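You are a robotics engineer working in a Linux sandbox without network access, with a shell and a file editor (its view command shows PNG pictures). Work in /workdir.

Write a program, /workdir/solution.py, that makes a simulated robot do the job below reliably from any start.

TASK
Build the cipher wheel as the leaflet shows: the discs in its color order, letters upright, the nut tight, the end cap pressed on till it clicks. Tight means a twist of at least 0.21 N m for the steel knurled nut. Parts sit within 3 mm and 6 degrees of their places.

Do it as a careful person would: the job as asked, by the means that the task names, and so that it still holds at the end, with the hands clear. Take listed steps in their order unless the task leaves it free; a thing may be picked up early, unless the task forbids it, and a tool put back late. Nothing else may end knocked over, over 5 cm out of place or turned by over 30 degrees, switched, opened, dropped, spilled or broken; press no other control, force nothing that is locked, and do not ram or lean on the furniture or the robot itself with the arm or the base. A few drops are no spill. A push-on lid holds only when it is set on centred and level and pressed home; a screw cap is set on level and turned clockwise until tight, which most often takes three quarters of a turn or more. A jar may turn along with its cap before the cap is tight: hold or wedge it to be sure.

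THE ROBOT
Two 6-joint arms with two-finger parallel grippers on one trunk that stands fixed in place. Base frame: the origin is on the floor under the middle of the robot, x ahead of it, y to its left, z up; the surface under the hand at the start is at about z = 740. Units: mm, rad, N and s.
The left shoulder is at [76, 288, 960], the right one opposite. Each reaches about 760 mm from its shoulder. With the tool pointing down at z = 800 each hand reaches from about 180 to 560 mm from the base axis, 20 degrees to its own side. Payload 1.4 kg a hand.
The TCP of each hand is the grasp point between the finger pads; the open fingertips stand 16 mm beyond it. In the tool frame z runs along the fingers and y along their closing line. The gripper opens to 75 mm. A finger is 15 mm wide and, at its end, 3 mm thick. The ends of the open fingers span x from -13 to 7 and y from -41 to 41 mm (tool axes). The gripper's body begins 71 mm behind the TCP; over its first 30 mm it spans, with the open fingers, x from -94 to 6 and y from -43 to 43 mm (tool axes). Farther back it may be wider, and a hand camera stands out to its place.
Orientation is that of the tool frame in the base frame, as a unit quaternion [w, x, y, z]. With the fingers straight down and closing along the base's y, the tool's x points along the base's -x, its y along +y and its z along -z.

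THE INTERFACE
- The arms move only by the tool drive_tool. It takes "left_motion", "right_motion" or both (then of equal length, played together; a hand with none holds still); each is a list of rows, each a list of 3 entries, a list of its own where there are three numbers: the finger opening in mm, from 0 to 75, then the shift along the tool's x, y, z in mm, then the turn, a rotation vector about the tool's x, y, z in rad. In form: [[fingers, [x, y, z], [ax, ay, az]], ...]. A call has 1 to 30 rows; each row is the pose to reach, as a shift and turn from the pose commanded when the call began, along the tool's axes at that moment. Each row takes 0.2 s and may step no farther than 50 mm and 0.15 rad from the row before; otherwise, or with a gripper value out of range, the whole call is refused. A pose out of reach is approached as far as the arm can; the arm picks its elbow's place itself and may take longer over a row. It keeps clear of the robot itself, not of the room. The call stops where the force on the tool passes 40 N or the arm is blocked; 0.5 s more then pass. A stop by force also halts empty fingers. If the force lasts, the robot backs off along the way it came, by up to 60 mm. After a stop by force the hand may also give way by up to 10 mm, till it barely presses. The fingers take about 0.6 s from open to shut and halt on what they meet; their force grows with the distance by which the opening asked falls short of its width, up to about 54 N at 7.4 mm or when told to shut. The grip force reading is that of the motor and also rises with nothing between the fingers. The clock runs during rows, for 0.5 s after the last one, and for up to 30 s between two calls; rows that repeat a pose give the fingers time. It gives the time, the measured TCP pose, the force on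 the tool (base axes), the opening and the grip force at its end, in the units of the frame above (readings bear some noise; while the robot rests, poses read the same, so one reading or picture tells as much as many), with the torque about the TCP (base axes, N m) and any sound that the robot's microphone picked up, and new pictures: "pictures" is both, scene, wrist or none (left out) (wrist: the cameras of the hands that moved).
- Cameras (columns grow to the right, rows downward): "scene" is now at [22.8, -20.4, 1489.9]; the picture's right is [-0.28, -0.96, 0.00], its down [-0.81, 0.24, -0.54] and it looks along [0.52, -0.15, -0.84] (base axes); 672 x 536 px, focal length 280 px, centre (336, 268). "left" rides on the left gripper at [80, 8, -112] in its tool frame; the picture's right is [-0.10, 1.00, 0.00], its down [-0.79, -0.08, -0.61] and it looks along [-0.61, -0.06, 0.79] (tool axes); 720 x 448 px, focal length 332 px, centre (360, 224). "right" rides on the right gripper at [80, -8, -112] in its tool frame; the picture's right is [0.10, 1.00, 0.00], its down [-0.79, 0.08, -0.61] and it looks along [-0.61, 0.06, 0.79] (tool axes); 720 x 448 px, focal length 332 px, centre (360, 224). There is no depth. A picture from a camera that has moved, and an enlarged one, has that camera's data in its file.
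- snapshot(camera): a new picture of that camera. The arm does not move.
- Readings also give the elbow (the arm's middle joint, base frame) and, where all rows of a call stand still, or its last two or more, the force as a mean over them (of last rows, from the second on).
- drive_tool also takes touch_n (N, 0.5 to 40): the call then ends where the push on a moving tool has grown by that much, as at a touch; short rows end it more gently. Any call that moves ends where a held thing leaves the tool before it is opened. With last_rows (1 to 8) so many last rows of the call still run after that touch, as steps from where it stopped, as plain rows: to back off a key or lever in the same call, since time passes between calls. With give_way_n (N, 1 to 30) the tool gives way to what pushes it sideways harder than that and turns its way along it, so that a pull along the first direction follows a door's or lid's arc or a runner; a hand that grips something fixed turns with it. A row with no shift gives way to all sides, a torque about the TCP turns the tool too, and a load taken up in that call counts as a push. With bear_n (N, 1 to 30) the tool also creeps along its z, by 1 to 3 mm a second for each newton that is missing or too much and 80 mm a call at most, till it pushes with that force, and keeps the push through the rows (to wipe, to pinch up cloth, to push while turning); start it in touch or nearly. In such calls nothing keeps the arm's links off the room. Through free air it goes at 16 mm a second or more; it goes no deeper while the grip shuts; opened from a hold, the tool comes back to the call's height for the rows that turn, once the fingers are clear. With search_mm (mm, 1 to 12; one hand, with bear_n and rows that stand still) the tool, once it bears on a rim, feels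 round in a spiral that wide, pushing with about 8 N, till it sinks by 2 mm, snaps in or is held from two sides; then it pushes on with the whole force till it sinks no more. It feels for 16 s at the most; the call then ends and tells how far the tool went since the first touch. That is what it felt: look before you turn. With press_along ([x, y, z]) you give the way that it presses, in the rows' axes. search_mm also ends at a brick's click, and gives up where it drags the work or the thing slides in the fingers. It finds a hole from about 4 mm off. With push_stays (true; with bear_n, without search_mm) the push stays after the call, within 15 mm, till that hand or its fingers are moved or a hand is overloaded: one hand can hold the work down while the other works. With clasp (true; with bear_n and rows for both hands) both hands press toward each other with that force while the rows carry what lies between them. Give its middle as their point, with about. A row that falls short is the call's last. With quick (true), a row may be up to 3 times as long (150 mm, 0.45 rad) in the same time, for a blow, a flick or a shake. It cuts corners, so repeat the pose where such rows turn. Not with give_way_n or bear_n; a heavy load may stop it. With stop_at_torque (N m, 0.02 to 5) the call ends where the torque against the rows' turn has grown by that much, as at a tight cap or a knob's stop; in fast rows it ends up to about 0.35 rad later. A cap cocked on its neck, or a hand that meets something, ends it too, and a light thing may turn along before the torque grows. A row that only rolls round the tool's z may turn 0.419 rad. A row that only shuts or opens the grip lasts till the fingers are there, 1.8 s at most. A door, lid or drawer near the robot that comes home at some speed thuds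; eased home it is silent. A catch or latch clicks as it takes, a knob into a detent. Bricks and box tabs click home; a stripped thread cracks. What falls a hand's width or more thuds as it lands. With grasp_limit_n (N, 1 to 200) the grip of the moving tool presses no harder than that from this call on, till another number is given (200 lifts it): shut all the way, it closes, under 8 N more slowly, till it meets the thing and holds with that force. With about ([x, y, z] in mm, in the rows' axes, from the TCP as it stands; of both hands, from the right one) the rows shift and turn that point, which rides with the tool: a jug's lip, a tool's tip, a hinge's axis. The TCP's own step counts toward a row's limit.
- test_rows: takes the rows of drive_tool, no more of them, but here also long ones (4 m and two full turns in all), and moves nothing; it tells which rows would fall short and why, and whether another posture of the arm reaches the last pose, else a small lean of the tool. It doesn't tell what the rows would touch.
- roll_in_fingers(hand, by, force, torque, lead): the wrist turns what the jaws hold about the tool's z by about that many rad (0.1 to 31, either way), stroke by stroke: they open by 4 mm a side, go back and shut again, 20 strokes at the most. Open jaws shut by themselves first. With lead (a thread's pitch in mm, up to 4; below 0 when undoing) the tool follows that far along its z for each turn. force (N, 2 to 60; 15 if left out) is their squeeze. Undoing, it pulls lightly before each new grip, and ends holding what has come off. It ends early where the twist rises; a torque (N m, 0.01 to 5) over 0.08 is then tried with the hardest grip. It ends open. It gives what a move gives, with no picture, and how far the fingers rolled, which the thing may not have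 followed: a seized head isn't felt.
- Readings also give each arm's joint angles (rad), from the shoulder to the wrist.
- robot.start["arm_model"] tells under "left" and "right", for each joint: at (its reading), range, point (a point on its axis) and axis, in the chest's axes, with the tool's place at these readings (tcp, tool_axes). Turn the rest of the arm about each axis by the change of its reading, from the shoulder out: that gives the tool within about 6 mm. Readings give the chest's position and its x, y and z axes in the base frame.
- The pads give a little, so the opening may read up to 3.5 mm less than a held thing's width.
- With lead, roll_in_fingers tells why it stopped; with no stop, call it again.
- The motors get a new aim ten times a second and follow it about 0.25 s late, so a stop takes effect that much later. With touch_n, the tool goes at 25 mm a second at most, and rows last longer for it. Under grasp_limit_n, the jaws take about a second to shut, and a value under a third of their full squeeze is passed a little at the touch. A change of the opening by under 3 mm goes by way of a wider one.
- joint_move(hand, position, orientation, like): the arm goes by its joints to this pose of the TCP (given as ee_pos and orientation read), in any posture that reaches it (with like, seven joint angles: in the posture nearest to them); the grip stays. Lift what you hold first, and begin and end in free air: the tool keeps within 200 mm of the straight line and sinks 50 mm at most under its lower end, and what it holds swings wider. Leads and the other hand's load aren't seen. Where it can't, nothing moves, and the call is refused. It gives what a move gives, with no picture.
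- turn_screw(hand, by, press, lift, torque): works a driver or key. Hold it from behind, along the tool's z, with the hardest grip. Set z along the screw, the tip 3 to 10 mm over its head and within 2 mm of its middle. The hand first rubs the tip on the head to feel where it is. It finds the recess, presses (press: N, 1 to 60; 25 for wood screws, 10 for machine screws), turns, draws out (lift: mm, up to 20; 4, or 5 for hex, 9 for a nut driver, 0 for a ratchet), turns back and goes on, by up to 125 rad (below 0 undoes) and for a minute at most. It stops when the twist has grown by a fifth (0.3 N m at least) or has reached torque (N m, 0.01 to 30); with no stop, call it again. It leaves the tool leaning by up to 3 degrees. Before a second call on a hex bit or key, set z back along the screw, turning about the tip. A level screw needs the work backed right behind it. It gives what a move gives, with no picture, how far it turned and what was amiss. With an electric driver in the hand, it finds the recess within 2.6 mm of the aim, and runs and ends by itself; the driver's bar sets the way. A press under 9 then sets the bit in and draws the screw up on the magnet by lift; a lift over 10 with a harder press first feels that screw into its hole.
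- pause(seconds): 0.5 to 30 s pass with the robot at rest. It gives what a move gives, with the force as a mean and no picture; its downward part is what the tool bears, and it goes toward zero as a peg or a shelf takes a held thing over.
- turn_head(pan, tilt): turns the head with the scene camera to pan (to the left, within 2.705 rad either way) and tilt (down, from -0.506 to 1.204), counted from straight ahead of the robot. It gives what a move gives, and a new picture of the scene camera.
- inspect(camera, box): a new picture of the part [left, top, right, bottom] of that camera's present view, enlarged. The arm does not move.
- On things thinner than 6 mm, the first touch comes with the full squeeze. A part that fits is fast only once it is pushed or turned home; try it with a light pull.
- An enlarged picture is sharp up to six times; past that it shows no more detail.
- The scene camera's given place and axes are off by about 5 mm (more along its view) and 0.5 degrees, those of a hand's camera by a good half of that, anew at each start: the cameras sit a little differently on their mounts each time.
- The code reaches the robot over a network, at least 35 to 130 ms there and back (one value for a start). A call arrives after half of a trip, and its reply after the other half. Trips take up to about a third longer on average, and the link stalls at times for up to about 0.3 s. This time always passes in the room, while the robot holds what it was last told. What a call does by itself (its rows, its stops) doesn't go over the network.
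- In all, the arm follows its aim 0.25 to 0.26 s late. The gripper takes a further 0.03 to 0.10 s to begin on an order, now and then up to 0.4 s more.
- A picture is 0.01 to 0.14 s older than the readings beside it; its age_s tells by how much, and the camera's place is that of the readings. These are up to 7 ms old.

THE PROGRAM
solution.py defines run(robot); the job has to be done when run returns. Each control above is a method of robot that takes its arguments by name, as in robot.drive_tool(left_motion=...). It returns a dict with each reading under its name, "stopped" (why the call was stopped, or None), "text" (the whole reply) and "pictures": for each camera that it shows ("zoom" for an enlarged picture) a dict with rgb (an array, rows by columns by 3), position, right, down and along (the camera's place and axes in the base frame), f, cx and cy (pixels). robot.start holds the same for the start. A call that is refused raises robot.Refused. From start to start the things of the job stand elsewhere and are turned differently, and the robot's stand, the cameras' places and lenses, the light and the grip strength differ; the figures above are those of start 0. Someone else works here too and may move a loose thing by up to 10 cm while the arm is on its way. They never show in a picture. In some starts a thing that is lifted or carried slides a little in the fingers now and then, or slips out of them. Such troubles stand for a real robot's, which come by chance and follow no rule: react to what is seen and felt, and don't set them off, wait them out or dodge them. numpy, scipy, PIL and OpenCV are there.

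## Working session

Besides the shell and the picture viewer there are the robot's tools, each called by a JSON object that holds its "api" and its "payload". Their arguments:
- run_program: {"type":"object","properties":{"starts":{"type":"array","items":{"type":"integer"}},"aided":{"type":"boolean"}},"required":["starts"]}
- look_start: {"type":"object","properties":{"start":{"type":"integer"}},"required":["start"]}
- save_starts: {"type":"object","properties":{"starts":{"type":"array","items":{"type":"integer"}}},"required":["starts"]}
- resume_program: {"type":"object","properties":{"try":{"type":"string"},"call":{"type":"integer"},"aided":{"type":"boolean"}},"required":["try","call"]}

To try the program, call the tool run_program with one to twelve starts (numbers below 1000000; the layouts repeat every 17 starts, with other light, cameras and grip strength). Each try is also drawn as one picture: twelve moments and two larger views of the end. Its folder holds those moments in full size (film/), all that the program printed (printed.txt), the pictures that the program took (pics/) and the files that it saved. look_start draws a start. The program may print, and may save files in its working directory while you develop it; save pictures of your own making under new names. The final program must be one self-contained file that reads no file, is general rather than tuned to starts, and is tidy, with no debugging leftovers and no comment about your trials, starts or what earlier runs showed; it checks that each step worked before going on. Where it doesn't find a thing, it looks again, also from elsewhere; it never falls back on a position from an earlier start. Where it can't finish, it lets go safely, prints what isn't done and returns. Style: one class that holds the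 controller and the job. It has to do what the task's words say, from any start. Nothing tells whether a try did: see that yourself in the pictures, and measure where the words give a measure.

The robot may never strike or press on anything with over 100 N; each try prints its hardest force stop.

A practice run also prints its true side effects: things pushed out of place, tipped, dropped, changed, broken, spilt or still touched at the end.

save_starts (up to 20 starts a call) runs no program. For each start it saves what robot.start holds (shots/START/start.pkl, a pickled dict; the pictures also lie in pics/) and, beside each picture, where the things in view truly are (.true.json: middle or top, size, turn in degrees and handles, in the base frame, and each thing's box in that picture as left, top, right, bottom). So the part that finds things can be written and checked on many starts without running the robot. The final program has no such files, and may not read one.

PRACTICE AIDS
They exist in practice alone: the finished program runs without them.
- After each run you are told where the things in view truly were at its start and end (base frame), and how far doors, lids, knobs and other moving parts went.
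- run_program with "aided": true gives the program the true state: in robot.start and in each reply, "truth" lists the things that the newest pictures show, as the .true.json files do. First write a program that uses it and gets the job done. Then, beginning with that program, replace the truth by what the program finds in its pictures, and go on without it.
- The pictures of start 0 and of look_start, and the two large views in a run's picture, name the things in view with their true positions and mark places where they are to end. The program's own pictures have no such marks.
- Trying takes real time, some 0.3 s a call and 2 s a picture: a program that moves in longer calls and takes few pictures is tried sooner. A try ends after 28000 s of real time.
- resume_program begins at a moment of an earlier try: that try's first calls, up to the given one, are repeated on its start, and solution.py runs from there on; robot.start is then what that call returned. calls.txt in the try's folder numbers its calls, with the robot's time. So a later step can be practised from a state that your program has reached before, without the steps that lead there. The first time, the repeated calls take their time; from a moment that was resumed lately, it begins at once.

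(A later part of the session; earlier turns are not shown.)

```bash
cd /workdir && cat src/b_vision.py src/c_find.py
```

```text
# ---------------------------------------------------------------- geometry

def turned(vector):
    return Rotation.from_rotvec(vector).as_matrix()


def unit(vectors):
    return vectors / np.maximum(np.linalg.norm(vectors, axis=-1, keepdims=True), 1e-9)


def wrapped(angle, period=2 * math.pi):
    return (angle + period / 2) % period - period / 2


def grid(*axes):
    return np.stack(np.meshgrid(*axes, indexing="ij"), -1).reshape(-1, len(axes)).astype(float)


def spread(half, step):
    return np.arange(-(half // step), half // step + 1) * float(step)


def frame(origin, yaw=0.0, axes=None):
    return SimpleNamespace(origin=np.array(origin, float), axes=turned(yaw * UP) if axes is None else axes)


def to_world(place, points):
    return place.origin + np.asarray(points, float) @ place.axes.T


def to_local(place, points):
    return (np.asarray(points, float) - place.origin) @ place.axes


def yaw_of(place):
    return math.atan2(place.axes[1, 0], place.axes[0, 0])


def moved(solids, height, x=0.0):
    return [s._replace(low=s.low + height, high=s.high + height, x=s.x + x) for s in solids]


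def box_distance(*excess):
    """Signed distance from a box, given how far the points lie outside it along each axis."""
    outside = np.sqrt(sum(np.maximum(e, 0) ** 2 for e in excess))
    return outside + np.minimum(np.maximum.reduce(excess), 0)


def solid_distance(solid, points):
    x, y, z = points[..., 0] - solid.x, points[..., 1], points[..., 2]
    height = np.maximum(solid.low - z, z - solid.high)
    if len(solid.size) == 2:
        return box_distance(abs(x) - solid.size[0], abs(y) - solid.size[1], height)
    bevel = np.where(z > (solid.low + solid.high) / 2, solid.bevel[1], solid.bevel[0])
    return box_distance(np.hypot(x, y) - solid.size[0] + bevel, height + bevel) - bevel


def circle(x, z, radius, angles=np.linspace(0, 2 * math.pi, 49)):
    return np.stack(np.broadcast_arrays(x + radius * np.cos(angles), radius * np.sin(angles), z), -1)


def outline(solid, z):
    if len(solid.size) == 1:
        return [circle(solid.x, z, solid.size[0])]
    a, b = solid.size
    corners = np.array([[a, b, z], [-a, b, z], [-a, -b, z], [a, -b, z], [a, b, z]]) + [solid.x, 0, 0]
    return [corners[i:i + 2] for i in range(4)]


def along(lines, spacing):
    """Evenly spaced points on the lines, and the lines' directions there."""
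    points, tangents = [], []
    for line in lines:
        run = np.r_[0, np.cumsum(np.linalg.norm(np.diff(line, axis=0), axis=1))]
        count = max(2, round(run[-1] / spacing))
        at = (np.arange(count) + 0.5) * run[-1] / count
        before, after = (np.stack([np.interp(at + d, run, c) for c in line.T], -1) for d in (-0.2, 0.2))
        points.append((before + after) / 2)
        tangents.append(unit(after - before))
    return np.vstack(points), np.vstack(tangents)


def edge_lines(solid, eye):
    """The lines on which a solid shows edges to the eye; with no eye, those of its top face."""
    holes = [circle(solid.x + x, solid.high, radius) for x, radius in solid.holes]
    if eye is None:
        return outline(solid, solid.high - solid.bevel[1]) + holes
    if len(solid.size) == 2:
        top, bottom = outline(solid, solid.high), outline(solid, solid.low)
        return top + bottom + holes + [np.array([a[0], b[0]]) for a, b in zip(top, bottom)]
    radius, (lower, upper) = solid.size[0], solid.bevel
    towards, distance = math.atan2(eye[1], eye[0] - solid.x), math.hypot(eye[1], eye[0] - solid.x)
    half = math.acos(min(radius / max(distance, 1e-3), 0.99))
    near, far = towards + np.linspace(-half, half, 25), towards + np.linspace(half, 2 * math.pi - half, 25)
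    lines = [circle(solid.x, np.array([solid.low + lower, solid.high - upper]), radius, a) for a in near[[0, -1]]]
    for angles, z, bevel in ((near, solid.low + lower, lower), (far, solid.high - upper, upper)):
        slope = np.arctan2(radius - distance * np.cos(angles - towards), eye[2] - z)
        lines.append(circle(solid.x, z + bevel * np.sin(slope), radius - bevel + bevel * np.cos(slope), angles))
    if upper < radius / 2:
        lines.append(circle(solid.x, solid.high - upper, radius, near))
    return lines + holes


def unhidden(points, eye, solids):
    rays = np.float32(points[:, None] + unit(eye - points)[:, None] * np.r_[1:12:1.5, 12:150:4][:, None])
    return np.all([solid_distance(solid, rays).min(1) > -0.25 for solid in solids], axis=0)


def face_points(solid):
    """Points of a solid that show its colour."""
    if len(solid.size) == 2:
        return grid(np.linspace(-0.85, 0.85, 6) * solid.size[0] + solid.x,
                    np.array([-0.6, 0.6]) * solid.size[1], [solid.high])
    if solid.holes:
        return circle(solid.x, solid.high, 0.62 * solid.size[0], np.arange(10) * math.pi / 5)
    return grid([solid.x], [0], np.linspace(0.7 * solid.low + 0.3 * solid.high, solid.high - 3, 6))


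def surface_points(solids, spacing=7.0):
    points = []
    for solid in solids:
        ring = along(outline(solid, 0), min(spacing, solid.size[0]))[0]
        points += [ring + z * UP for z in np.arange(solid.high, solid.low, -spacing)]
        points.append((ring + [solid.x, 0, 0])[::2] / 2 + solid.high * UP)
    return np.vstack(points)


# ---------------------------------------------------------------- pictures

def make_view(picture):
    """A picture with its camera, its colours and the direction of its edges.

    clear marks the pixels that can be used; screens lists (solids, place) of things that may hide others.
    """
    left, _, right = np.linalg.svd(np.array([picture["right"], picture["down"], picture["along"]], float).T)
    rgb = np.asarray(picture["rgb"], np.float32) / 255
    lab = cv2.GaussianBlur(cv2.cvtColor(rgb, cv2.COLOR_RGB2Lab), (0, 0), 0.7)
    gx, gy = cv2.Sobel(lab, cv2.CV_32F, 1, 0) / 8, cv2.Sobel(lab, cv2.CV_32F, 0, 1) / 8
    xx, yy, xy = (gx * gx).sum(2), (gy * gy).sum(2), (gx * gy).sum(2)
    contrast = np.sqrt(xx + yy) + 1e-3
    grain = np.dstack([xx - yy, 2 * xy]) / (contrast * (contrast + 2.5))[..., None]
    return SimpleNamespace(
        origin=np.array(picture["position"], float), axes=left @ right, focal=picture["f"],
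        centre=np.array([picture["cx"], picture["cy"]]) - 0.5, rgb=rgb, lab=lab, contrast=contrast,
        hsv=cv2.cvtColor(cv2.GaussianBlur(rgb, (0, 0), 1.0), cv2.COLOR_RGB2HSV), grain=grain,
        clear=np.pad(np.ones(np.subtract(contrast.shape, 4), np.uint8), 2), screens=[])


def project(view, points, shifts=None):
    """The pixels of the points; with shifts, one row of them for each shift."""
    local = to_local(view, points)
    if shifts is not None:
        local = (shifts @ view.axes).astype(np.float32)[:, None] + local.astype(np.float32)
    return view.centre.astype(local.dtype) + local[..., :2] * (view.focal / np.maximum(local[..., 2:], 1.0))


def on_level(view, pixels, z):
    rays = np.c_[(np.asarray(pixels, float) - view.centre) / view.focal, np.ones(len(pixels))] @ view.axes.T
    return view.origin + rays * (z - view.origin[2]) / np.minimum(rays[:, 2:], -0.05)


def pixels_at(image, pixels):
    """The image's values at the nearest pixels, and zero outside it."""
    shape, count = pixels.shape[:-1], pixels.size // 2
    rows = np.resize(pixels.astype(np.float32, copy=False), (count // 1024 + 1, 1024, 2))
    values = cv2.remap(image, rows, None, cv2.INTER_NEAREST)
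    return values.reshape(-1, *image.shape[2:])[:count].reshape(shape + image.shape[2:])


def paint_hull(image, view, points, value, margin=0):
    hull = cv2.convexHull(np.clip(project(view, points), -5000, 5000).astype(np.int32))
    cv2.fillConvexPoly(image, hull, value)
    if margin:
        cv2.polylines(image, [hull], True, value, 2 * margin)


def colour_match(hsv, colour):
    """How well the pixels fit the colour, from 0 to 1. Glare pales a colour and turns warm hues toward yellow."""
    hue, tolerance, least, most, darkest, brightest = COLOURS[colour]
    hues, saturations, values = np.moveaxis(hsv, -1, 0)
    glare = np.clip((values - 0.94) / 0.04, 0, 1)
    hues, paled = hues - glare * np.interp(hues, [10, 40, 62, 70], [0, 10, 10, 0]), 1 - 0.6 * glare
    excess = np.maximum.reduce([
        (abs(wrapped(hues - hue, 360)) - tolerance) / 5,
        (least * paled - saturations) / 0.1, (saturations - most * (1 if least else paled)) / 0.1,
        (darkest - values) / 0.05, (values - brightest) / 0.1])
    return np.clip(1 - excess, 0, 1)


def edge_match(view, grain, points, tangents, shifts=np.zeros((1, 3))):
    """For each shift, how well the points lie on edges that run along their tangents, from -1 to 1."""
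    pixels = project(view, points, shifts)
    du, dv = np.moveaxis(project(view, points + tangents, shifts) - pixels, -1, 0)
    found = pixels_at(grain, pixels)
    return ((found[..., 0] * (dv * dv - du * du) - found[..., 1] * 2 * du * dv) / (du * du + dv * dv + 1e-9)).mean(1)


def in_sight(view, points):
    seen = pixels_at(view.clear, project(view, points)) > 0
    for solids, place in view.screens:
        seen &= unhidden(to_local(place, points), to_local(place, view.origin), solids)
    return seen


def visible_edges(view, solids, place, pixel_spacing):
    """Points and tangents of the edges in view, and the share of them that lies in the clear picture."""
    eye = to_local(place, view.origin)
    spacing = pixel_spacing * np.linalg.norm(eye - solids[0].high * UP) / view.focal
    points, tangents = along([line for solid in solids for line in edge_lines(solid, eye)], spacing)
    facing = unhidden(points, eye, solids)
    keep = facing & in_sight(view, to_world(place, points))
    return points[keep], tangents[keep], keep.sum() / max(facing.sum(), 1)


def shown_colour(view, solid, place):
    """How well the solid shows its colour; below zero for a disc that plainly shows another disc's."""
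    points = to_world(place, face_points(solid))
    hsv = pixels_at(view.hsv, project(view, points[in_sight(view, points)]))
    if not len(hsv):
        return 0.0
    rivals = DISC_ORDER if solid.size == DISC.size else [solid.colour]
    scores = {colour: colour_match(hsv, colour).mean() for colour in rivals}
    return max(3 * scores[solid.colour] - 2 * max(scores.values()), -0.5)


def scan(view, solids, origins, yaws, count, apart, axes=np.eye(3), blur=2.0, top_only=False, least_colour=0.0):
    """The places, among all origins and yaws, at which the solids match the picture best."""
    grain = cv2.GaussianBlur(view.grain, (0, 0), blur) * view.clear[..., None]
    shade = (colour_match(view.hsv, solids[0].colour) * view.clear).astype(np.float32)
    scores = np.zeros((len(yaws), len(origins)))
    for score, yaw in zip(scores, yaws):
        place = frame(origins.mean(0), axes=axes @ turned(yaw * UP))
        if top_only:
            points, tangents = along(edge_lines(solids[0], None), sum(solids[0].size) / 6)
        else:
            points, tangents, _ = visible_edges(view, solids, place, 4)
            keep = slice(None, None, len(points) // 160 + 1)
            points, tangents = points[keep], tangents[keep]
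        if not len(points):
            continue
        colour = pixels_at(shade, project(view, face_points(solids[0]) @ place.axes.T, origins)).mean(1)
        likely = colour >= least_colour
        if likely.any():
            score[likely] = 0.3 * colour[likely] + edge_match(
                view, grain, points @ place.axes.T, tangents @ place.axes.T, origins[likely])
    places, best = [], scores.max(0)
    while len(places) < count and best.max() > 0:
        k = best.argmax()
        places.append(frame(origins[k], axes=axes @ turned(yaws[scores[:, k].argmax()] * UP)))
        best[np.linalg.norm(origins - origins[k], axis=1) < apart] = 0
    return places


def nearest_edges(view, pixels, normals, width):
    """The offset along each normal to the likeliest edge, and how far that edge can be trusted."""
    steps = np.arange(-math.ceil(2.5 * width) - 2, math.ceil(2.5 * width) + 2.1, 0.5)
    at = (pixels[:, None] + normals[:, None] * steps[:, None]).astype(np.float32)
    values = cv2.remap(view.lab, at[..., 0], at[..., 1], cv2.INTER_LINEAR, borderMode=cv2.BORDER_REPLICATE)
    slope, steps = np.linalg.norm(values[:, 4:] - values[:, :-4], axis=2), steps[2:-2]
    before, here, after = slope[:, :-2], slope[:, 1:-1], slope[:, 2:]
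    trust = here ** 2 / (here ** 2 + 36) * (here >= before) * (here > after) * pixels_at(view.clear, at[:, 3:-3])
    best = np.argmax(trust * here ** 0.3 * np.exp(-(steps[1:-1] / (2 * width)) ** 2), axis=1)
    before, here, after, trust = (a[np.arange(len(best)), best] for a in (before, here, after, trust))
    return steps[1:-1][best] + 0.25 * (before - after) / np.minimum(before - 2 * here + after, -1e-6), trust


def fit_edges(view, edges, guess, doubt, start, widths, pivot=None, doubt_axes=np.eye(3)):
    """Moves a model from start until its edges lie on the picture's.

    doubt holds how far the guess may be off: three shifts, and three turns about the pivot, along
    doubt_axes. The result carries its share of matched edges as quality.
    """
    doubt = np.array(doubt, float)
    pivot = np.zeros(3) if pivot is None else to_local(guess, pivot)
    place = frame(start.origin, axes=start.axes)
    place.quality = 0.0
    for width in widths if len(edges[0]) >= 8 else ():
        points, tangents, centre = to_world(place, edges[0]), edges[1] @ place.axes.T, to_world(place, pivot)
        pixels, depth = project(view, points), to_local(view, points)[:, 2:]
        normals = unit(project(view, points + 0.1 * tangents) - pixels)[:, ::-1] * [1, -1]
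        offsets, trust = nearest_edges(view, pixels, normals, width)
        pull = np.c_[normals * view.focal, -(normals * (pixels - view.centre)).sum(1)] / depth @ view.axes.T
        jacobian = np.c_[pull @ doubt_axes, np.cross(points - centre, pull) @ doubt_axes] * doubt
        so_far = np.r_[(centre - to_world(guess, pivot)) @ doubt_axes,
                       Rotation.from_matrix(place.axes @ guess.axes.T).as_rotvec() @ doubt_axes] / doubt
        step = np.zeros(6)
        for scale in (1.5, 1, 0.7, 0.5, 0.5, 0.5):
            weights = trust / (1 + ((offsets - jacobian @ step) / (scale * width)) ** 2) ** 2 / width ** 2
            information = jacobian.T @ (jacobian * weights[:, None]) + np.eye(6)
            step = np.linalg.solve(information, jacobian.T @ (weights * offsets) - so_far)
        place.axes = turned(doubt_axes @ (step * doubt)[3:]) @ place.axes
        place.origin = centre + doubt_axes @ (step * doubt)[:3] - place.axes @ pivot
        place.quality = float(np.mean(trust * (abs(offsets - jacobian @ step) < 1)))
    return place


def fit_solids(view, solids, guess, doubt, start, **options):
    """Fits the solids coarsely, then finely. The result carries one figure for edges and colours as match."""
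    place = start
    for widths in ((3, 2, 1.4), (1.4, 1, 1)):
        points, tangents, share = visible_edges(view, solids, place, 3)
        place = fit_edges(view, (points, tangents), guess, doubt, place, widths, **options)
    place.match = 0.0
    if place.quality:
        edges = edge_match(view, view.grain, to_world(place, points), tangents @ place.axes.T)[0]
        colours = np.mean([shown_colour(view, solid, place) for solid in solids if solid.colour])
        place.match = edges * (0.4 + 0.6 * colours) * min(1, 0.3 + 1.2 * share)
    return place


# ---------------------------------------------------------------- finding things

def table_mask(view):
    """Pixels of bare table: wide, smooth regions in the table's main colour, glare and shade included."""
    middle = pixels_at(view.hsv, project(view, grid(np.arange(380, 640, 8), spread(320, 8), [TABLE])))
    hue, saturation = np.median(middle[:, :2], axis=0)
    wood = (abs(wrapped(view.hsv[..., 0] - hue, 360)) < 11) & (view.hsv[..., 1] > 0.5 * saturation)
    regions, count = ndimage.label(view.contrast < 1.6 + 0.035 * view.lab[..., 0])
    index = np.arange(count + 1)
    good = (np.bincount(regions.ravel()) > 1200) & (ndimage.mean(wood, regions, index) > 0.6) & (index > 0)
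    table = ndimage.binary_dilation(good[regions], iterations=3, mask=wood | good[regions])
    return ndimage.binary_closing(table, iterations=2).astype(np.uint8)


def table_outline(view, table):
    """The table's convex outline, as rows (a, b, c) with a x + b y + c <= 0 inside."""
    rim = np.argwhere(table > ndimage.binary_erosion(table))[:, ::-1]
    return ConvexHull(on_level(view, rim, TABLE)[:, :2]).equations


def depth_inside(outline_rows, points):
    return -(points[:, :2] @ outline_rows[:, :2].T + outline_rows[:, 2]).max(1)


def clutter_points(view, table, outline_rows):
    """Points on the highest things that could stand where the picture shows no bare table."""
    xs, ys, heights = np.arange(180, 800, 10), spread(700, 10), np.arange(0, 290, 12)
    ground = grid(xs, ys, [TABLE])
    covered = pixels_at(1 - table, project(view, heights[:, None] * UP, ground))
    levels = (np.cumprod(covered, axis=1).sum(1) * (depth_inside(outline_rows, ground) > 4)).reshape(len(xs), len(ys))
    filled = levels[..., None] > np.arange(len(heights))
    i, j, k = np.nonzero(filled & ~ndimage.binary_erosion(filled))
    return np.c_[xs[i], ys[j], TABLE + heights[k]].astype(float)


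def paint_solids(image, view, solids, place, value, margin):
    for solid in solids:
        paint_hull(image, view, to_world(place, np.vstack(outline(solid, solid.low) + outline(solid, solid.high))),
                   value, margin)


def is_angular(solids):
    return len(solids[0].size) == 2


def search_table(view, solids, origins, count=4):
    """Candidates for a thing that stands on the table at one of the origins."""
    main = solids[0]
    shade = (colour_match(view.hsv, main.colour) * view.clear).astype(np.float32)
    probe = circle(0, main.high, 0.75 * main.size[-1], np.arange(8) * math.pi / 4)
    origins = origins[pixels_at(shade, project(view, probe, origins)).mean(1) > 0.4]
    if not len(origins):
        return []
    yaws, turn = (np.arange(0, 180, 6) * DEGREE, 0.1) if is_angular(solids) else ([0.0], 1e-4)
    places = scan(view, solids, origins, yaws, count, max(main.size[-1], 12), top_only=True, least_colour=0.4)
    return [fit_solids(view, solids, place, [4, 4, 1, 1e-4, 1e-4, turn], place) for place in places]


def locate(view, solids, guess, reach, rise, lean):
    """The best fit of a standing thing within reach of its guessed place, and within rise of that height."""
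    yaws, turn = (spread(8, 4) * DEGREE, 0.1) if is_angular(solids) else ([0.0], 1e-4)
    origins = guess.origin + grid(spread(reach, 2.5), spread(reach, 2.5), spread(rise, 4))
    starts = [guess] + scan(view, solids, origins, yaws, 2 if reach < 10 else 3, 5, guess.axes)
    doubt = [reach, reach, rise, lean, lean, turn]
    fits = [fit_solids(view, solids, guess, doubt, start) for start in starts]
    return max(fits, key=lambda place: place.match / (1 + 3 * abs(wrapped(yaw_of(place) - yaw_of(guess)))))


def showing(view, solids, place):
    """How well the picture shows the edges of the solids at that place."""
    points, tangents, _ = visible_edges(view, solids, place, 2)
    if len(points) < 8:
        return 0.0
    grain = cv2.GaussianBlur(view.grain, (0, 0), 0.8)
    return edge_match(view, grain, to_world(place, points), tangents @ place.axes.T)[0]


def foot_solids(discs=(), posts=(), bridge=False, nut=None, cap=False):
    """The foot with what has been set on it; nut is the height of the nut's underside."""
    solids, top = [PLATE], PLATE_TOP + DISC_HEIGHT * len(discs)
    if discs:
        solids.append(DISC._replace(low=PLATE_TOP, high=top, colour=discs[-1]))
    for x in posts:
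        solids += moved([POST[0], POST[2]], POST_SEAT, x)
    if bridge:
        solids += moved([BRIDGE], BRIDGE_SEAT)
        top = solids[-1].high
    if nut is not None:
        solids += moved([NUT._replace(colour=None)], nut)
        top = solids[-1].high
    if top < THREAD_TOP:
        solids.append(Solid(top, THREAD_TOP, (4,), None))
    solids.append(Solid(max(top, THREAD_TOP), AXLE_TOP, (2.9,), None, bevel=(0.0, 2.6)))
    return solids + (moved([CAP._replace(colour=None)], CAP_SEAT) if cap else [])


def holder_solids(slots):
    return [HOLDER] + [s for x in slots for s in moved([POST[0], POST[2]], HOLDER.high - TENON, x)]


def hide_hand(view, tool, half_gap, front_only=False):
    """Marks the pixels that the hand covers; with front_only, those in front of what it holds."""
    pieces = [[(6, 0, 16), (6, 2.5, 16), (6, 8, -14), (6, 0, -14)],
              [(6, 0, -14), (6, 8, -14), (6, 24, -47), (6, 24, -66), (6, 0, -66)]]
    if not front_only:
        pieces[0] += [(-8, 0, 16), (-28, 0, -14)]
        pieces[1] += [(-28, 0, -14), (-70, 0, -66)]
    for sign in (-1, 1):
        for piece in pieces:
            paint_hull(view.clear, view, to_world(tool, np.add(piece, [0, half_gap, 0]) * [1, sign, 1]), 0, 2)
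    paint_hull(view.clear, view, to_world(tool, grid([-94, 8], [-60, 60], [-62, -100])), 0)


def fit_fingertips(view, tool, half_gap):
    """Where the picture shows the tool to be, judged by the outline of its fingertips."""
    tip = np.array([(6, 5.6, 0), (6, 2.8, 15.5), (6, 0.3, 15.5), (-8, 0.3, 15.5), (-25, 0.3, -10)]) + [0, half_gap, 0]
    edges = along([tip[i:i + 2] * [1, sign, 1] for i in range(4) for sign in (-1, 1)], 0.8)
    origins = to_world(tool, grid(*[spread(8, 1)] * 3))
    grain = cv2.GaussianBlur(view.grain, (0, 0), 1)
    best = edge_match(view, grain, edges[0] @ tool.axes.T, edges[1] @ tool.axes.T, origins).argmax()
    start = frame(origins[best], axes=tool.axes)
    return fit_edges(view, edges, tool, [3, 3, 3, 0.004, 0.004, 0.004], start, (2, 1.4, 1, 1))


def fit_held(view, tool, solids, guess, doubt):
    """Where the held part is: within doubt of the guess, unless it has plainly slid in the fingers."""
    options = {"pivot": to_world(tool, PAD), "doubt_axes": tool.axes}
    kept = fit_solids(view, solids, guess, doubt * np.array([1, 0.6, 0.7, 0.008, 0.015, 0.015]), guess, **options)
    origins = guess.origin + grid(spread(10, 1.5), [0], spread(12, 1.5)) @ tool.axes.T
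    fits = [fit_solids(view, solids, guess, [5, 0.6, 5, 0.01, 0.1, 0.015], start, **options)
            for start in [guess] + scan(view, solids, origins, [0.0], 2, 5, guess.axes, blur=1.5)]
    slid = max(fits, key=lambda place: place.match)
    kept.slid, slid.slid = False, True
    return slid if slid.match > 1.1 * kept.match + 0.08 else kept
```

{"api": "run_program", "payload": {"starts": [52,36,40,43,45,46,47,48], "aided": true}}

```text
start 52: the program ran to its end; ended at 693 s after 286 calls; force stops 0; side effects: none; picture: runs/021_start52/film.png
truly, at the start (base frame, mm): green iron foot middle [358.0, 106.0, 810.0], turned -91.0 degrees; blue cipher disc middle [258.0, -102.0, 746.0], turned 61.0 degrees; yellow cipher disc middle [456.0, 332.0, 746.0], turned -151.0 degrees; red cipher disc middle [231.0, 96.0, 746.0], turned -101.0 degrees; white cipher disc middle [342.0, -38.0, 746.0], turned -135.0 degrees; purple cipher disc middle [444.0, 182.0, 746.0], turned 80.0 degrees; orange cipher disc middle [257.0, -7.0, 746.0], turned -60.0 degrees; teal cipher disc middle [348.0, 241.0, 746.0], turned 52.0 degrees; brass post middle [419.0, -33.0, 799.0], turned 83.0 degrees; brass post middle [413.0, -80.0, 799.0], turned 83.0 degrees; maple bridge middle [233.0, 199.0, 745.0], turned -72.0 degrees; steel knurled nut middle [257.0, 300.0, 747.0], turned -38.0 degrees; white end cap middle [242.0, 408.0, 750.0], turned 128.0 degrees; post holder middle [416.0, -57.0, 748.0], turned -97.0 degrees; brass thumb nut middle [325.0, 394.0, 747.0], turned 90.0 degrees; brass thumb nut middle [305.0, 448.0, 747.0], turned 90.0 degrees
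truly, at the end (base frame, mm): green iron foot middle [358.0, 107.0, 810.0], turned -91.0 degrees; blue cipher disc middle [358.0, 107.0, 763.0], turned 97.0 degrees; yellow cipher disc middle [358.0, 107.0, 775.0], turned -176.0 degrees; red cipher disc middle [358.0, 106.0, 787.0], turned -96.0 degrees; white cipher disc middle [358.0, 106.0, 799.0], turned -59.0 degrees; purple cipher disc middle [358.0, 107.0, 811.0], turned 65.0 degrees; orange cipher disc middle [358.0, 107.0, 823.0], turned -17.0 degrees; teal cipher disc middle [358.0, 107.0, 835.0], turned 26.0 degrees; brass post middle [357.0, 67.0, 800.0], turned -98.0 degrees; brass post middle [359.0, 146.0, 800.0], turned 53.0 degrees; maple bridge middle [358.0, 107.0, 848.0], turned -93.0 degrees; steel knurled nut middle [358.0, 107.0, 860.0], turned -109.0 degrees; white end cap middle [242.0, 408.0, 750.0], turned 128.0 degrees; cipher leaflet middle [359.0, -385.0, 873.0], turned -93.0 degrees; brass thumb nut middle [305.0, 448.0, 747.0], turned 90.0 degrees; brass thumb nut middle [325.0, 394.0, 747.0], turned 90.0 degrees
truly, parts that move: hole punch lever turns from 0 (shut) to 27 (open) degrees: -0 at the start, -0 to -0 on the way, -0 at the end
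Trying to put on the second post: the second post has slipped out of the fingers.
Trying to put on the bridge: the foot is not where it was seen.
Trying to put on the nut: the nut has slipped out of the fingers.
Trying to press on the end cap: the end cap has been moved.
Trying to press on the end cap: the foot is not to be seen.
Trying to press on the end cap: the end cap has been moved.
Trying to press on the end cap: the foot is not to be seen.
Not done: press on the end cap.

start 36: the program ran to its end; ended at 791 s after 336 calls; force stops 0; side effects: none; picture: runs/021_start36/film.png
truly, at the start (base frame, mm): green iron foot middle [548.0, -35.0, 810.0], turned -20.0 degrees; blue cipher disc middle [430.0, -152.0, 746.0], turned -30.0 degrees; yellow cipher disc middle [562.0, 246.0, 746.0], turned -174.0 degrees; red cipher disc middle [395.0, 252.0, 746.0], turned 173.0 degrees; white cipher disc middle [377.0, -59.0, 746.0], turned 4.0 degrees; purple cipher disc middle [589.0, 77.0, 746.0], turned 101.0 degrees; orange cipher disc middle [367.0, 84.0, 746.0], turned -177.0 degrees; teal cipher disc middle [411.0, 174.0, 746.0], turned 54.0 degrees; brass post middle [598.0, -134.0, 799.0], turned 75.0 degrees; brass post middle [585.0, -180.0, 799.0], turned 75.0 degrees; maple bridge middle [404.0, -230.0, 745.0], turned 178.0 degrees; steel knurled nut middle [445.0, 71.0, 747.0], turned 156.0 degrees; white end cap middle [503.0, 193.0, 750.0], turned -49.0 degrees; post holder middle [591.0, -157.0, 748.0], turned -105.0 degrees; brass thumb nut middle [475.0, 294.0, 747.0], turned 90.0 degrees; brass thumb nut middle [455.0, 348.0, 747.0], turned 90.0 degrees
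truly, at the end (base frame, mm): green iron foot middle [423.0, -25.0, 810.0], turned -20.0 degrees; blue cipher disc middle [423.0, -25.0, 763.0], turned -39.0 degrees; yellow cipher disc middle [423.0, -25.0, 775.0], turned 154.0 degrees; red cipher disc middle [423.0, -26.0, 787.0], turned -169.0 degrees; white cipher disc middle [423.0, -25.0, 799.0], turned -58.0 degrees; purple cipher disc middle [422.0, -26.0, 811.0], turned 70.0 degrees; orange cipher disc middle [423.0, -26.0, 823.0], turned 111.0 degrees; teal cipher disc middle [422.0, -26.0, 835.0], turned 72.0 degrees; brass post middle [385.0, -11.0, 800.0], turned 2.0 degrees; brass post middle [460.0, -39.0, 800.0], turned 44.0 degrees; maple bridge middle [423.0, -25.0, 848.0], turned 159.0 degrees; steel knurled nut middle [423.0, -25.0, 860.0], turned 95.0 degrees; white end cap middle [423.0, -25.0, 881.0], turned -91.0 degrees; red stamp handle middle [410.0, 470.0, 768.0], turned -90.0 degrees; cipher leaflet middle [465.0, -492.0, 873.0], turned -91.0 degrees; letter block middle [425.0, 600.0, 756.0], turned -90.0 degrees
truly, parts that move: hole punch lever turns from 0 (shut) to 27 (open) degrees: -0 at the start, -0 to -0 on the way, -0 at the end; crayon case lid turns from 0 (shut) to 115 (open) degrees: -0 at the start, -0 to -0 on the way, -0 at the end
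The cipher wheel is built.

start 40: the program ran to its end; ended at 809 s after 326 calls; force stops 0; side effects: none; picture: runs/021_start40/film.png
truly, at the start (base frame, mm): green iron foot middle [520.0, -5.0, 810.0], turned -62.0 degrees; blue cipher disc middle [329.0, -222.0, 746.0], turned 96.0 degrees; yellow cipher disc middle [515.0, 191.0, 746.0], turned -105.0 degrees; red cipher disc middle [537.0, 306.0, 746.0], turned 106.0 degrees; white cipher disc middle [337.0, -151.0, 746.0], turned -89.0 degrees; purple cipher disc middle [491.0, 111.0, 746.0], turned 12.0 degrees; orange cipher disc middle [456.0, -204.0, 746.0], turned -94.0 degrees; teal cipher disc middle [395.0, 230.0, 746.0], turned -109.0 degrees; brass post middle [517.0, -132.0, 799.0], turned 101.0 degrees; brass post middle [526.0, -179.0, 799.0], turned 101.0 degrees; maple bridge middle [371.0, -27.0, 745.0], turned 98.0 degrees; steel knurled nut middle [390.0, 82.0, 747.0], turned 177.0 degrees; white end cap middle [324.0, -53.0, 750.0], turned -22.0 degrees; brass thumb nut middle [425.0, 294.0, 747.0], turned 90.0 degrees; brass thumb nut middle [405.0, 348.0, 747.0], turned 90.0 degrees; letter block middle [480.0, 340.0, 756.0], turned -87.0 degrees
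truly, at the end (base frame, mm): green iron foot middle [428.0, 6.0, 810.0], turned -62.0 degrees; blue cipher disc middle [428.0, 6.0, 763.0], turned 175.0 degrees; yellow cipher disc middle [429.0, 6.0, 775.0], turned -122.0 degrees; red cipher disc middle [429.0, 6.0, 787.0], turned 68.0 degrees; white cipher disc middle [428.0, 7.0, 799.0], turned -75.0 degrees; purple cipher disc middle [428.0, 7.0, 811.0], turned -5.0 degrees; orange cipher disc middle [428.0, 6.0, 823.0], turned -76.0 degrees; teal cipher disc middle [428.0, 7.0, 835.0], turned -127.0 degrees; brass post middle [447.0, -29.0, 800.0], turned -96.0 degrees; brass post middle [410.0, 42.0, 800.0], turned -156.0 degrees; maple bridge middle [429.0, 6.0, 848.0], turned 117.0 degrees; steel knurled nut middle [428.0, 6.0, 860.0], turned 104.0 degrees; white end cap middle [428.0, 6.0, 881.0], turned -42.0 degrees; red stamp handle middle [360.0, 470.0, 768.0], turned -90.0 degrees; cipher leaflet middle [437.0, -477.0, 873.0], turned -90.0 degrees; letter block middle [375.0, 600.0, 756.0], turned -90.0 degrees
truly, parts that move: hole punch lever turns from 0 (shut) to 27 (open) degrees: -0 at the start, -0 to -0 on the way, -0 at the end; crayon case lid turns from 0 (shut) to 115 (open) degrees: -0 at the start, -0 to -0 on the way, -0 at the end
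Trying to press on the end cap: the end cap does not go on.
The cipher wheel is built.

start 43: the program ran to its end; ended at 679 s after 307 calls; force stops 0; side effects: none; picture: runs/021_start43/film.png
truly, at the start (base frame, mm): green iron foot middle [477.0, 2.0, 810.0], turned 8.0 degrees; blue cipher disc middle [272.0, -180.0, 746.0], turned -93.0 degrees; yellow cipher disc middle [518.0, 212.0, 746.0], turned 65.0 degrees; red cipher disc middle [301.0, 163.0, 746.0], turned -120.0 degrees; white cipher disc middle [344.0, -171.0, 746.0], turned -86.0 degrees; purple cipher disc middle [519.0, 104.0, 746.0], turned -124.0 degrees; orange cipher disc middle [338.0, -84.0, 746.0], turned -169.0 degrees; teal cipher disc middle [374.0, 249.0, 746.0], turned 89.0 degrees; brass post middle [427.0, -119.0, 799.0], turned 80.0 degrees; brass post middle [419.0, -166.0, 799.0], turned 80.0 degrees; maple bridge middle [434.0, 147.0, 745.0], turned -98.0 degrees; steel knurled nut middle [264.0, 267.0, 747.0], turned 167.0 degrees; white end cap middle [492.0, 325.0, 750.0], turned 76.0 degrees; cipher leaflet middle [396.0, -439.0, 873.0], turned -90.0 degrees; brass thumb nut middle [375.0, 344.0, 747.0], turned 90.0 degrees; brass thumb nut middle [355.0, 398.0, 747.0], turned 90.0 degrees
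truly, at the end (base frame, mm): green iron foot middle [407.0, 7.0, 810.0], turned 6.0 degrees; blue cipher disc middle [407.0, 7.0, 763.0], turned 2.0 degrees; yellow cipher disc middle [407.0, 7.0, 775.0], turned 46.0 degrees; red cipher disc middle [407.0, 7.0, 787.0], turned -122.0 degrees; white cipher disc middle [407.0, 7.0, 799.0], turned -47.0 degrees; purple cipher disc middle [407.0, 7.0, 811.0], turned -136.0 degrees; orange cipher disc middle [407.0, 7.0, 823.0], turned -147.0 degrees; teal cipher disc middle [407.0, 7.0, 835.0], turned 88.0 degrees; brass post middle [367.0, 3.0, 800.0], turned 53.0 degrees; brass post middle [446.0, 11.0, 800.0], turned 76.0 degrees; maple bridge middle [407.0, 7.0, 848.0], turned 5.0 degrees; steel knurled nut middle [407.0, 7.0, 860.0], turned 175.0 degrees; white end cap middle [407.0, 7.0, 881.0], turned 45.0 degrees; red stamp handle middle [310.0, 520.0, 768.0], turned -90.0 degrees; cipher leaflet middle [396.0, -439.0, 873.0], turned -90.0 degrees; brass thumb nut middle [355.0, 398.0, 747.0], turned 90.0 degrees
truly, parts that move: crayon case lid turns from 0 (shut) to 115 (open) degrees: -0 at the start, -0 to -0 on the way, -0 at the end; hole punch lever turns from 0 (shut) to 27 (open) degrees: -0 at the start, -0 to -0 on the way, -0 at the end
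The cipher wheel is built.

start 45: the program ran to its end; ended at 716 s after 299 calls; force stops 0; side effects: none; picture: runs/021_start45/film.png
truly, at the start (base frame, mm): green iron foot middle [391.0, -45.0, 810.0], turned -93.0 degrees; blue cipher disc middle [275.0, -270.0, 746.0], turned -146.0 degrees; yellow cipher disc middle [246.0, 156.0, 746.0], turned 6.0 degrees; red cipher disc middle [343.0, 103.0, 746.0], turned 110.0 degrees; white cipher disc middle [345.0, -164.0, 746.0], turned 97.0 degrees; purple cipher disc middle [365.0, 178.0, 746.0], turned -87.0 degrees; orange cipher disc middle [256.0, -170.0, 746.0], turned -168.0 degrees; teal cipher disc middle [455.0, 134.0, 746.0], turned 59.0 degrees; brass post middle [408.0, -199.0, 799.0], turned 88.0 degrees; brass post middle [407.0, -247.0, 799.0], turned 88.0 degrees; maple bridge middle [285.0, 0.0, 745.0], turned -87.0 degrees; steel knurled nut middle [228.0, 31.0, 747.0], turned 42.0 degrees; white end cap middle [422.0, -138.0, 750.0], turned -82.0 degrees; post holder middle [408.0, -223.0, 748.0], turned -92.0 degrees; hole punch lever middle [552.0, -350.0, 795.0], turned to -0.0 degrees (shut 0.0, open 27.0); brass thumb nut middle [325.0, 244.0, 747.0], turned 90.0 degrees
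truly, at the end (base frame, mm): green iron foot middle [390.0, -44.0, 810.0], turned -94.0 degrees; blue cipher disc middle [390.0, -44.0, 763.0], turned -28.0 degrees; yellow cipher disc middle [390.0, -44.0, 775.0], turned -28.0 degrees; red cipher disc middle [390.0, -44.0, 787.0], turned 112.0 degrees; white cipher disc middle [390.0, -44.0, 799.0], turned 108.0 degrees; purple cipher disc middle [390.0, -44.0, 811.0], turned -54.0 degrees; orange cipher disc middle [389.0, -44.0, 823.0], turned -152.0 degrees; teal cipher disc middle [389.0, -44.0, 835.0], turned 93.0 degrees; brass post middle [387.0, -84.0, 800.0], turned 162.0 degrees; brass post middle [392.0, -4.0, 800.0], turned 9.0 degrees; maple bridge middle [389.0, -44.0, 848.0], turned -95.0 degrees; steel knurled nut middle [390.0, -44.0, 860.0], turned 31.0 degrees; white end cap middle [390.0, -44.0, 881.0], turned -114.0 degrees; cipher leaflet middle [320.0, -537.0, 873.0], turned -88.0 degrees; red stamp handle middle [260.0, 420.0, 768.0], turned -90.0 degrees; letter block middle [275.0, 550.0, 756.0], turned -90.0 degrees
truly, parts that move: hole punch lever turns from 0 (shut) to 27 (open) degrees: -0 at the start, -0 to -0 on the way, -0 at the end
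Trying to put on the first post: the first post does not go on.
The cipher wheel is built.

start 46: the program ran to its end; ended at 223 s after 74 calls; force stops 0; side effects: none; picture: runs/021_start46/film.png
truly, at the start (base frame, mm): green iron foot middle [414.0, 14.0, 810.0], turned -16.0 degrees; blue cipher disc middle [257.0, -118.0, 746.0], turned 67.0 degrees; yellow cipher disc middle [377.0, 323.0, 746.0], turned -19.0 degrees; red cipher disc middle [215.0, 298.0, 746.0], turned -163.0 degrees; white cipher disc middle [188.0, 73.0, 746.0], turned 162.0 degrees; purple cipher disc middle [408.0, 128.0, 746.0], turned -119.0 degrees; orange cipher disc middle [284.0, 131.0, 746.0], turned 18.0 degrees; teal cipher disc middle [288.0, 236.0, 746.0], turned 99.0 degrees; brass post middle [398.0, -118.0, 799.0], turned 80.0 degrees; brass post middle [390.0, -165.0, 799.0], turned 80.0 degrees; maple bridge middle [294.0, 2.0, 745.0], turned 102.0 degrees; steel knurled nut middle [217.0, 137.0, 747.0], turned 92.0 degrees; white end cap middle [224.0, 232.0, 750.0], turned -16.0 degrees; brass thumb nut middle [275.0, 344.0, 747.0], turned 90.0 degrees; letter block middle [330.0, 390.0, 756.0], turned -87.0 degrees; post holder middle [394.0, -142.0, 748.0], turned -100.0 degrees
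truly, at the end (base frame, mm): green iron foot middle [414.0, 14.0, 810.0], turned -16.0 degrees; blue cipher disc middle [414.0, 14.0, 763.0], turned 60.0 degrees; yellow cipher disc middle [414.0, 14.0, 775.0], turned -46.0 degrees; red cipher disc middle [215.0, 298.0, 746.0], turned -163.0 degrees; white cipher disc middle [188.0, 73.0, 746.0], turned 162.0 degrees; purple cipher disc middle [408.0, 128.0, 746.0], turned -119.0 degrees; orange cipher disc middle [284.0, 131.0, 746.0], turned 18.0 degrees; teal cipher disc middle [288.0, 236.0, 746.0], turned 99.0 degrees; brass post middle [398.0, -118.0, 799.0], turned 80.0 degrees; brass post middle [390.0, -165.0, 799.0], turned 80.0 degrees; maple bridge middle [294.0, 2.0, 745.0], turned 102.0 degrees; steel knurled nut middle [217.0, 137.0, 747.0], turned 92.0 degrees; white end cap middle [224.0, 232.0, 750.0], turned -16.0 degrees; cipher leaflet middle [341.0, -421.0, 873.0], turned -88.0 degrees; red stamp handle middle [210.0, 520.0, 768.0], turned -90.0 degrees; brass thumb nut middle [255.0, 398.0, 747.0], turned 90.0 degrees
truly, parts that move: crayon case lid turns from 0 (shut) to 115 (open) degrees: -0 at the start, -0 to -0 on the way, -0 at the end; hole punch lever turns from 0 (shut) to 27 (open) degrees: -0 at the start, -0 to -0 on the way, -0 at the end
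Trying to put on the red disc: the red disc is out of reach.
Trying to put on the red disc: the red disc is not where it was seen.
Trying to put on the red disc: the red disc is out of reach.
Trying to put on the red disc: the red disc is out of reach.
Not done: put on the red disc; put on the white disc; put on the purple disc; put on the orange disc; put on the teal disc; put on the first post; put on the second post; put on the bridge; put on the nut; tighten the nut; press on the end cap.

start 47: the program ran to its end; ended at 631 s after 279 calls; force stops 0; side effects: none; picture: runs/021_start47/film.png
truly, at the start (base frame, mm): green iron foot middle [567.0, 57.0, 810.0], turned 1.0 degrees; blue cipher disc middle [423.0, 12.0, 746.0], turned -15.0 degrees; yellow cipher disc middle [433.0, 87.0, 746.0], turned -10.0 degrees; red cipher disc middle [428.0, 191.0, 746.0], turned -159.0 degrees; white cipher disc middle [460.0, -72.0, 746.0], turned -157.0 degrees; purple cipher disc middle [556.0, 191.0, 746.0], turned -111.0 degrees; orange cipher disc middle [366.0, -67.0, 746.0], turned -32.0 degrees; teal cipher disc middle [399.0, 278.0, 746.0], turned -8.0 degrees; brass post middle [553.0, -30.0, 799.0], turned 72.0 degrees; brass post middle [537.0, -75.0, 799.0], turned 72.0 degrees; maple bridge middle [337.0, 39.0, 745.0], turned 108.0 degrees; steel knurled nut middle [348.0, 144.0, 747.0], turned -34.0 degrees; white end cap middle [307.0, -145.0, 750.0], turned -66.0 degrees; cipher leaflet middle [426.0, -402.0, 873.0], turned -97.0 degrees; post holder middle [545.0, -52.0, 748.0], turned -108.0 degrees; hole punch lever middle [652.0, -250.0, 795.0], turned to -0.0 degrees (shut 0.0, open 27.0)
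truly, at the end (base frame, mm): green iron foot middle [432.0, 52.0, 810.0], turned 0.0 degrees; blue cipher disc middle [432.0, 52.0, 763.0], turned -42.0 degrees; yellow cipher disc middle [432.0, 52.0, 775.0], turned -15.0 degrees; red cipher disc middle [432.0, 52.0, 787.0], turned -165.0 degrees; white cipher disc middle [432.0, 52.0, 799.0], turned -135.0 degrees; purple cipher disc middle [432.0, 52.0, 811.0], turned -147.0 degrees; orange cipher disc middle [432.0, 52.0, 823.0], turned -18.0 degrees; teal cipher disc middle [432.0, 52.0, 835.0], turned -53.0 degrees; brass post middle [392.0, 52.0, 800.0], turned 44.0 degrees; brass post middle [472.0, 51.0, 800.0], turned 49.0 degrees; maple bridge middle [432.0, 52.0, 848.0], turned 179.0 degrees; steel knurled nut middle [432.0, 52.0, 860.0], turned -101.0 degrees; white end cap middle [432.0, 52.0, 881.0], turned 1.0 degrees; red stamp handle middle [360.0, 520.0, 768.0], turned -90.0 degrees; cipher leaflet middle [426.0, -402.0, 873.0], turned -97.0 degrees; brass thumb nut middle [405.0, 398.0, 747.0], turned 90.0 degrees
truly, parts that move: hole punch lever turns from 0 (shut) to 27 (open) degrees: -0 at the start, -0 to -0 on the way, -0 at the end; crayon case lid turns from 0 (shut) to 115 (open) degrees: -0 at the start, -0 to -0 on the way, -0 at the end
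The cipher wheel is built.

start 48: the program ran to its end; ended at 218 s after 83 calls; force stops 0; side effects: none; picture: runs/021_start48/film.png
truly, at the start (base frame, mm): green iron foot middle [615.0, -14.0, 810.0], turned -20.0 degrees; blue cipher disc middle [452.0, -265.0, 746.0], turned 60.0 degrees; yellow cipher disc middle [557.0, 143.0, 746.0], turned -105.0 degrees; red cipher disc middle [398.0, 165.0, 746.0], turned -170.0 degrees; white cipher disc middle [547.0, -123.0, 746.0], turned 149.0 degrees; purple cipher disc middle [458.0, 83.0, 746.0], turned -85.0 degrees; orange cipher disc middle [459.0, -184.0, 746.0], turned -89.0 degrees; teal cipher disc middle [500.0, 14.0, 746.0], turned 2.0 degrees; brass post middle [582.0, -223.0, 799.0], turned 76.0 degrees; maple bridge middle [375.0, 2.0, 745.0], turned -107.0 degrees; steel knurled nut middle [604.0, 211.0, 747.0], turned 60.0 degrees; white end cap middle [435.0, -126.0, 750.0], turned 11.0 degrees; red stamp handle middle [410.0, 420.0, 768.0], turned -90.0 degrees; letter block middle [425.0, 550.0, 756.0], turned -90.0 degrees; letter frame middle [474.0, 420.0, 765.0], turned -90.0 degrees; brass thumb nut middle [455.0, 298.0, 747.0], turned 90.0 degrees
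truly, at the end (base frame, mm): green iron foot middle [600.0, -15.0, 810.0], turned -23.0 degrees; blue cipher disc middle [452.0, -265.0, 746.0], turned 60.0 degrees; yellow cipher disc middle [557.0, 143.0, 746.0], turned -105.0 degrees; red cipher disc middle [398.0, 165.0, 746.0], turned -170.0 degrees; white cipher disc middle [547.0, -123.0, 746.0], turned 149.0 degrees; purple cipher disc middle [458.0, 83.0, 746.0], turned -85.0 degrees; orange cipher disc middle [459.0, -184.0, 746.0], turned -89.0 degrees; teal cipher disc middle [500.0, 14.0, 746.0], turned 2.0 degrees; brass post middle [582.0, -223.0, 799.0], turned 76.0 degrees; brass post middle [571.0, -270.0, 799.0], turned 76.0 degrees; maple bridge middle [476.0, 168.0, 745.0], turned -17.0 degrees; steel knurled nut middle [604.0, 211.0, 747.0], turned 60.0 degrees; white end cap middle [435.0, -126.0, 750.0], turned 11.0 degrees; red stamp handle middle [410.0, 420.0, 768.0], turned -90.0 degrees; letter block middle [425.0, 550.0, 756.0], turned -90.0 degrees; letter frame middle [474.0, 420.0, 765.0], turned -90.0 degrees
truly, parts that move: crayon case lid turns from 0 (shut) to 115 (open) degrees: -0 at the start, -0 to -0 on the way, -0 at the end
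Trying to set the foot within reach: the right arm does not get where it is sent.
Trying to set the foot within reach: the right arm does not get where it is sent.
Trying to set the foot within reach: the right arm does not get where it is sent.
Trying to set the foot within reach: the right arm does not get where it is sent.
Not done: set the foot within reach; put on the blue disc; put on the yellow disc; put on the red disc; put on the white disc; put on the purple disc; put on the orange disc; put on the teal disc; put on the first post; put on the second post; put on the bridge; put on the nut; tighten the nut; press on the end cap.
```

```bash
cd /workdir && cat tools/sec.sh; grep -n '==\|!!' runs/021_start52/log.txt | tail -32; awk '/== add end cap/{f=1} f' runs/021_start52/log.txt | cut -c1-190 | head -75
```

```text
#!/bin/bash
# sec.sh run from-pattern to-pattern
awk -v a="$2" -v b="$3" '$0~a{on=1} on&&$0~b{exit} on' /workdir/runs/$1/log.txt | grep -v search_table | sed -e 's/  */ /g' | cut -c1-${4:-170}
265: 80 219.7 == add orange disc
303: 92 248.3 == add teal disc
333:102 271.0 == add first post
374:114 303.3 == add second post
385:120 319.0 !! grasp the second post has slipped out of the fingers
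386:120 319.0 == back_off
389:122 321.6 == survey
401:126 328.4 == add second post
452:142 383.2 == add bridge
454:142 383.2 == relay bridge
493:154 413.5 !! sight the foot is not where it was seen
494:154 413.5 == back_off
496:155 415.4 == survey
507:160 423.0 == add bridge
542:169 448.4 == add nut
556:175 463.5 !! peek the nut has slipped out of the fingers
557:175 463.5 == back_off
560:177 465.8 == survey
571:182 472.5 == add nut
624:202 514.4 == tighten
707:259 633.9 == add end cap
722:264 648.0 !! grasp the end cap has been moved
723:264 648.0 == back_off
726:266 650.6 == survey
734:270 655.7 == back_off
735:270 655.7 == survey
742:273 661.8 == add end cap
756:277 678.6 !! grasp the end cap has been moved
757:277 678.6 == back_off
760:279 681.2 == survey
768:283 686.6 == back_off
769:283 686.6 == survey
259 633.9 == add end cap
259 633.9     plan left cost 2.3 tilt -5 take yaw 40
260 640.4      drive l 18  [235.4 381.1 813.1] gap 40.0 F [-0.6, 0.0, 0.4] M [-0.04, -0.03, -0.01]  
261 641.6      drive l 3  [236.2 401.3 808.2] gap 40.0 F [-0.5, -0.3, 0.4] M [-0.02, 0.04, 0.01]  
261 641.6     locate white m 0.71 q 0.77 d [ 5.8 18.5 -2.3] yaw -0.0 lean [-0.1 -0.1] 0.2s
261 641.6     plan left cost 2.3 tilt 10 take yaw 80
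262 644.7      drive l 10  [241.7 418.7 803.6] gap 40.0 F [1.0, 0.4, -0.3] M [-0.04, 0.01, -0.04]  
262 644.7     locate white m 0.39 q 0.64 d [ 1.2  6.  -1.4] yaw -0.0 lean [-0.1 -0. ] 0.1s
262 644.7  - grasp left end cap
263 645.9      drive l 2  [243.6 424.2 782.5] gap 40.0 F [0.2, 0.3, 0.8] M [-0.04, 0.01, 0.01]  
264 648.0      drive l 8 {'touch_n': 4} [244.8 423.9 758.2] gap 40.0 F [0.7, 1.3, 0.5] M [-0.01, -0.01, 0.0] TOUCH row 7  
264 648.0     locate white m 0.20 q 0.34 d [-0.3 -0.4  0. ] yaw 0.0 lean [-0.  0.] 0.2s
264 648.0     search_table white 0.27@238,444 0.00@252,445 0.1s
264 648.0     locate white m 0.27 q 0.25 d [0.3 1.  0.1] yaw 0.0 lean [-0.  0.] 0.1s
264 648.0     locate white m 0.11 q 0.15 d [-6.6  1.  -0.1] yaw -0.0 lean [-0. -0.] 0.1s
264 648.0 !! grasp the end cap has been moved
264 648.0 == back_off
265 649.4      drive l 1  [242.3 424.9 758.6] gap 48.0 F [0.2, 1.0, 1.4] M [0.01, 0.05, 0.02]  
266 650.6      drive l 3  [244.  424.9 781.3] gap 48.0 F [-0.1, 0.4, -0.5] M [0.02, 0.04, 0.04]  
266 650.6 == survey
267 654.7      drive l 12  [156.7 439.3 951.1] gap 48.0 F [0.9, 1.2, 0.9] M [0.01, 0.01, -0.01]  
270 655.7     search_table green 0.32@355,102 0.05@700,75 0.7s
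270 655.7     search_table green 0.31@355,102 0.06@561,-180 0.9s
270 655.7     search_table grey 0.30@422,533 0.28@665,-22 0.9s
270 655.7     search_table grey 0.79@422,-59 0.46@648,-216 1.3s
270 655.7     search_table white 0.75@244,406 0.29@392,450 0.2s
270 655.7     search_table white 0.53@610,-304 0.31@378,-390 0.3s
270 655.7 == back_off
270 655.7 == survey
273 661.8     search_table green 0.44@359,103 0.05@714,74 0.7s
273 661.8     search_table green 0.28@354,103 0.09@586,-213 0.9s
273 661.8     search_table grey 0.80@423,-59 0.43@394,533 0.6s
273 661.8     search_table grey 0.80@422,-59 0.44@648,-218 0.8s
273 661.8     search_table white 0.72@244,406 0.44@393,450 0.2s
273 661.8     search_table white 0.52@611,-313 0.32@616,-351 0.2s
273 661.8 == add end cap
273 661.8     plan left cost 2.6 tilt -5 take yaw 50
274 670.9      drive l 16  [237.4 402.7 807.6] gap 40.2 F [-0.5, 0.4, 1.1] M [0.02, 0.01, 0.02]  
274 670.9     locate white m 0.66 q 0.67 d [ 4.3 18.4 -0.4] yaw -0.0 lean [-0. -0.] 0.2s
274 670.9     plan left cost 2.5 tilt 10 take yaw 80
275 675.1      drive l 12  [237.7 416.  806.5] gap 40.2 F [-0.5, 0.1, 0.0] M [-0.01, -0.01, 0.01]  
275 675.1     locate white m 0.46 q 0.72 d [ 2.8  5.1 -1.7] yaw -0.0 lean [-0.1 -0. ] 0.2s
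275 675.1  - grasp left end cap
276 676.4      drive l 2  [244.1 423.5 783.6] gap 40.2 F [-0.4, -0.3, 1.0] M [-0.03, 0.02, -0.01]  
277 678.6      drive l 8 {'touch_n': 4} [244.9 423.1 758.2] gap 40.2 F [-0.2, 1.2, 0.1] M [-0.03, 0.0, 0.0] TOUCH row 8  
277 678.6     locate white m 0.20 q 0.42 d [0.3 0.3 0. ] yaw -0.0 lean [0. 0.] 0.1s
277 678.6     search_table white 0.20@238,443 -0.05@256,444 0.1s
277 678.6     locate white m 0.26 q 0.22 d [0.1 1.3 0.2] yaw 0.0 lean [ 0. -0.] 0.1s
277 678.6     locate white m 0.02 q 0.15 d [-3.3  1.1 -0.4] yaw 0.0 lean [ 0. -0.] 0.1s
277 678.6 !! grasp the end cap has been moved
277 678.6 == back_off
278 679.9      drive l 1  [241.9 423.1 758.2] gap 47.6 F [-1.2, 1.6, 4.6] M [-0.03, -0.08, -0.01]  
279 681.2      drive l 3  [243.  424.9 782.9] gap 48.2 F [0.2, 1.0, -0.6] M [0.0, 0.01, 0.0]  
279 681.2 == survey
280 685.3      drive l 13  [158.  438.4 949.8] gap 48.2 F [-0.1, -0.2, 0.5] M [-0.04, 0.04, -0.02]  
283 686.6     search_table green 0.32@355,102 0.07@714,74 0.7s
283 686.6     search_table green 0.32@355,102 0.06@574,-216 0.9s
283 686.6     search_table grey 0.49@394,533 0.32@422,533 0.7s
283 686.6     search_table grey 0.80@422,-59 0.44@648,-216 1.3s
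283 686.6     search_table white 0.76@244,406 0.34@393,450 0.2s
283 686.6     search_table white 0.51@610,-304 0.36@595,-368 0.3s
283 686.6 == back_off
283 686.6 == survey
286 692.3     search_table green 0.46@359,104 0.07@714,75 0.7s
286 692.3     search_table green 0.32@355,102 0.08@571,-213 0.9s
286 692.3     search_table grey 0.46@394,533 0.28@422,533 0.7s
286 692.3     search_table grey 0.79@422,-59 0.45@648,-217 1.4s
286 692.3     search_table white 0.71@244,406 0.35@393,450 0.2s
286 692.3     search_table white 0.53@610,-307 0.30@616,-346 0.3s
286 692.3 END cpu 180
```

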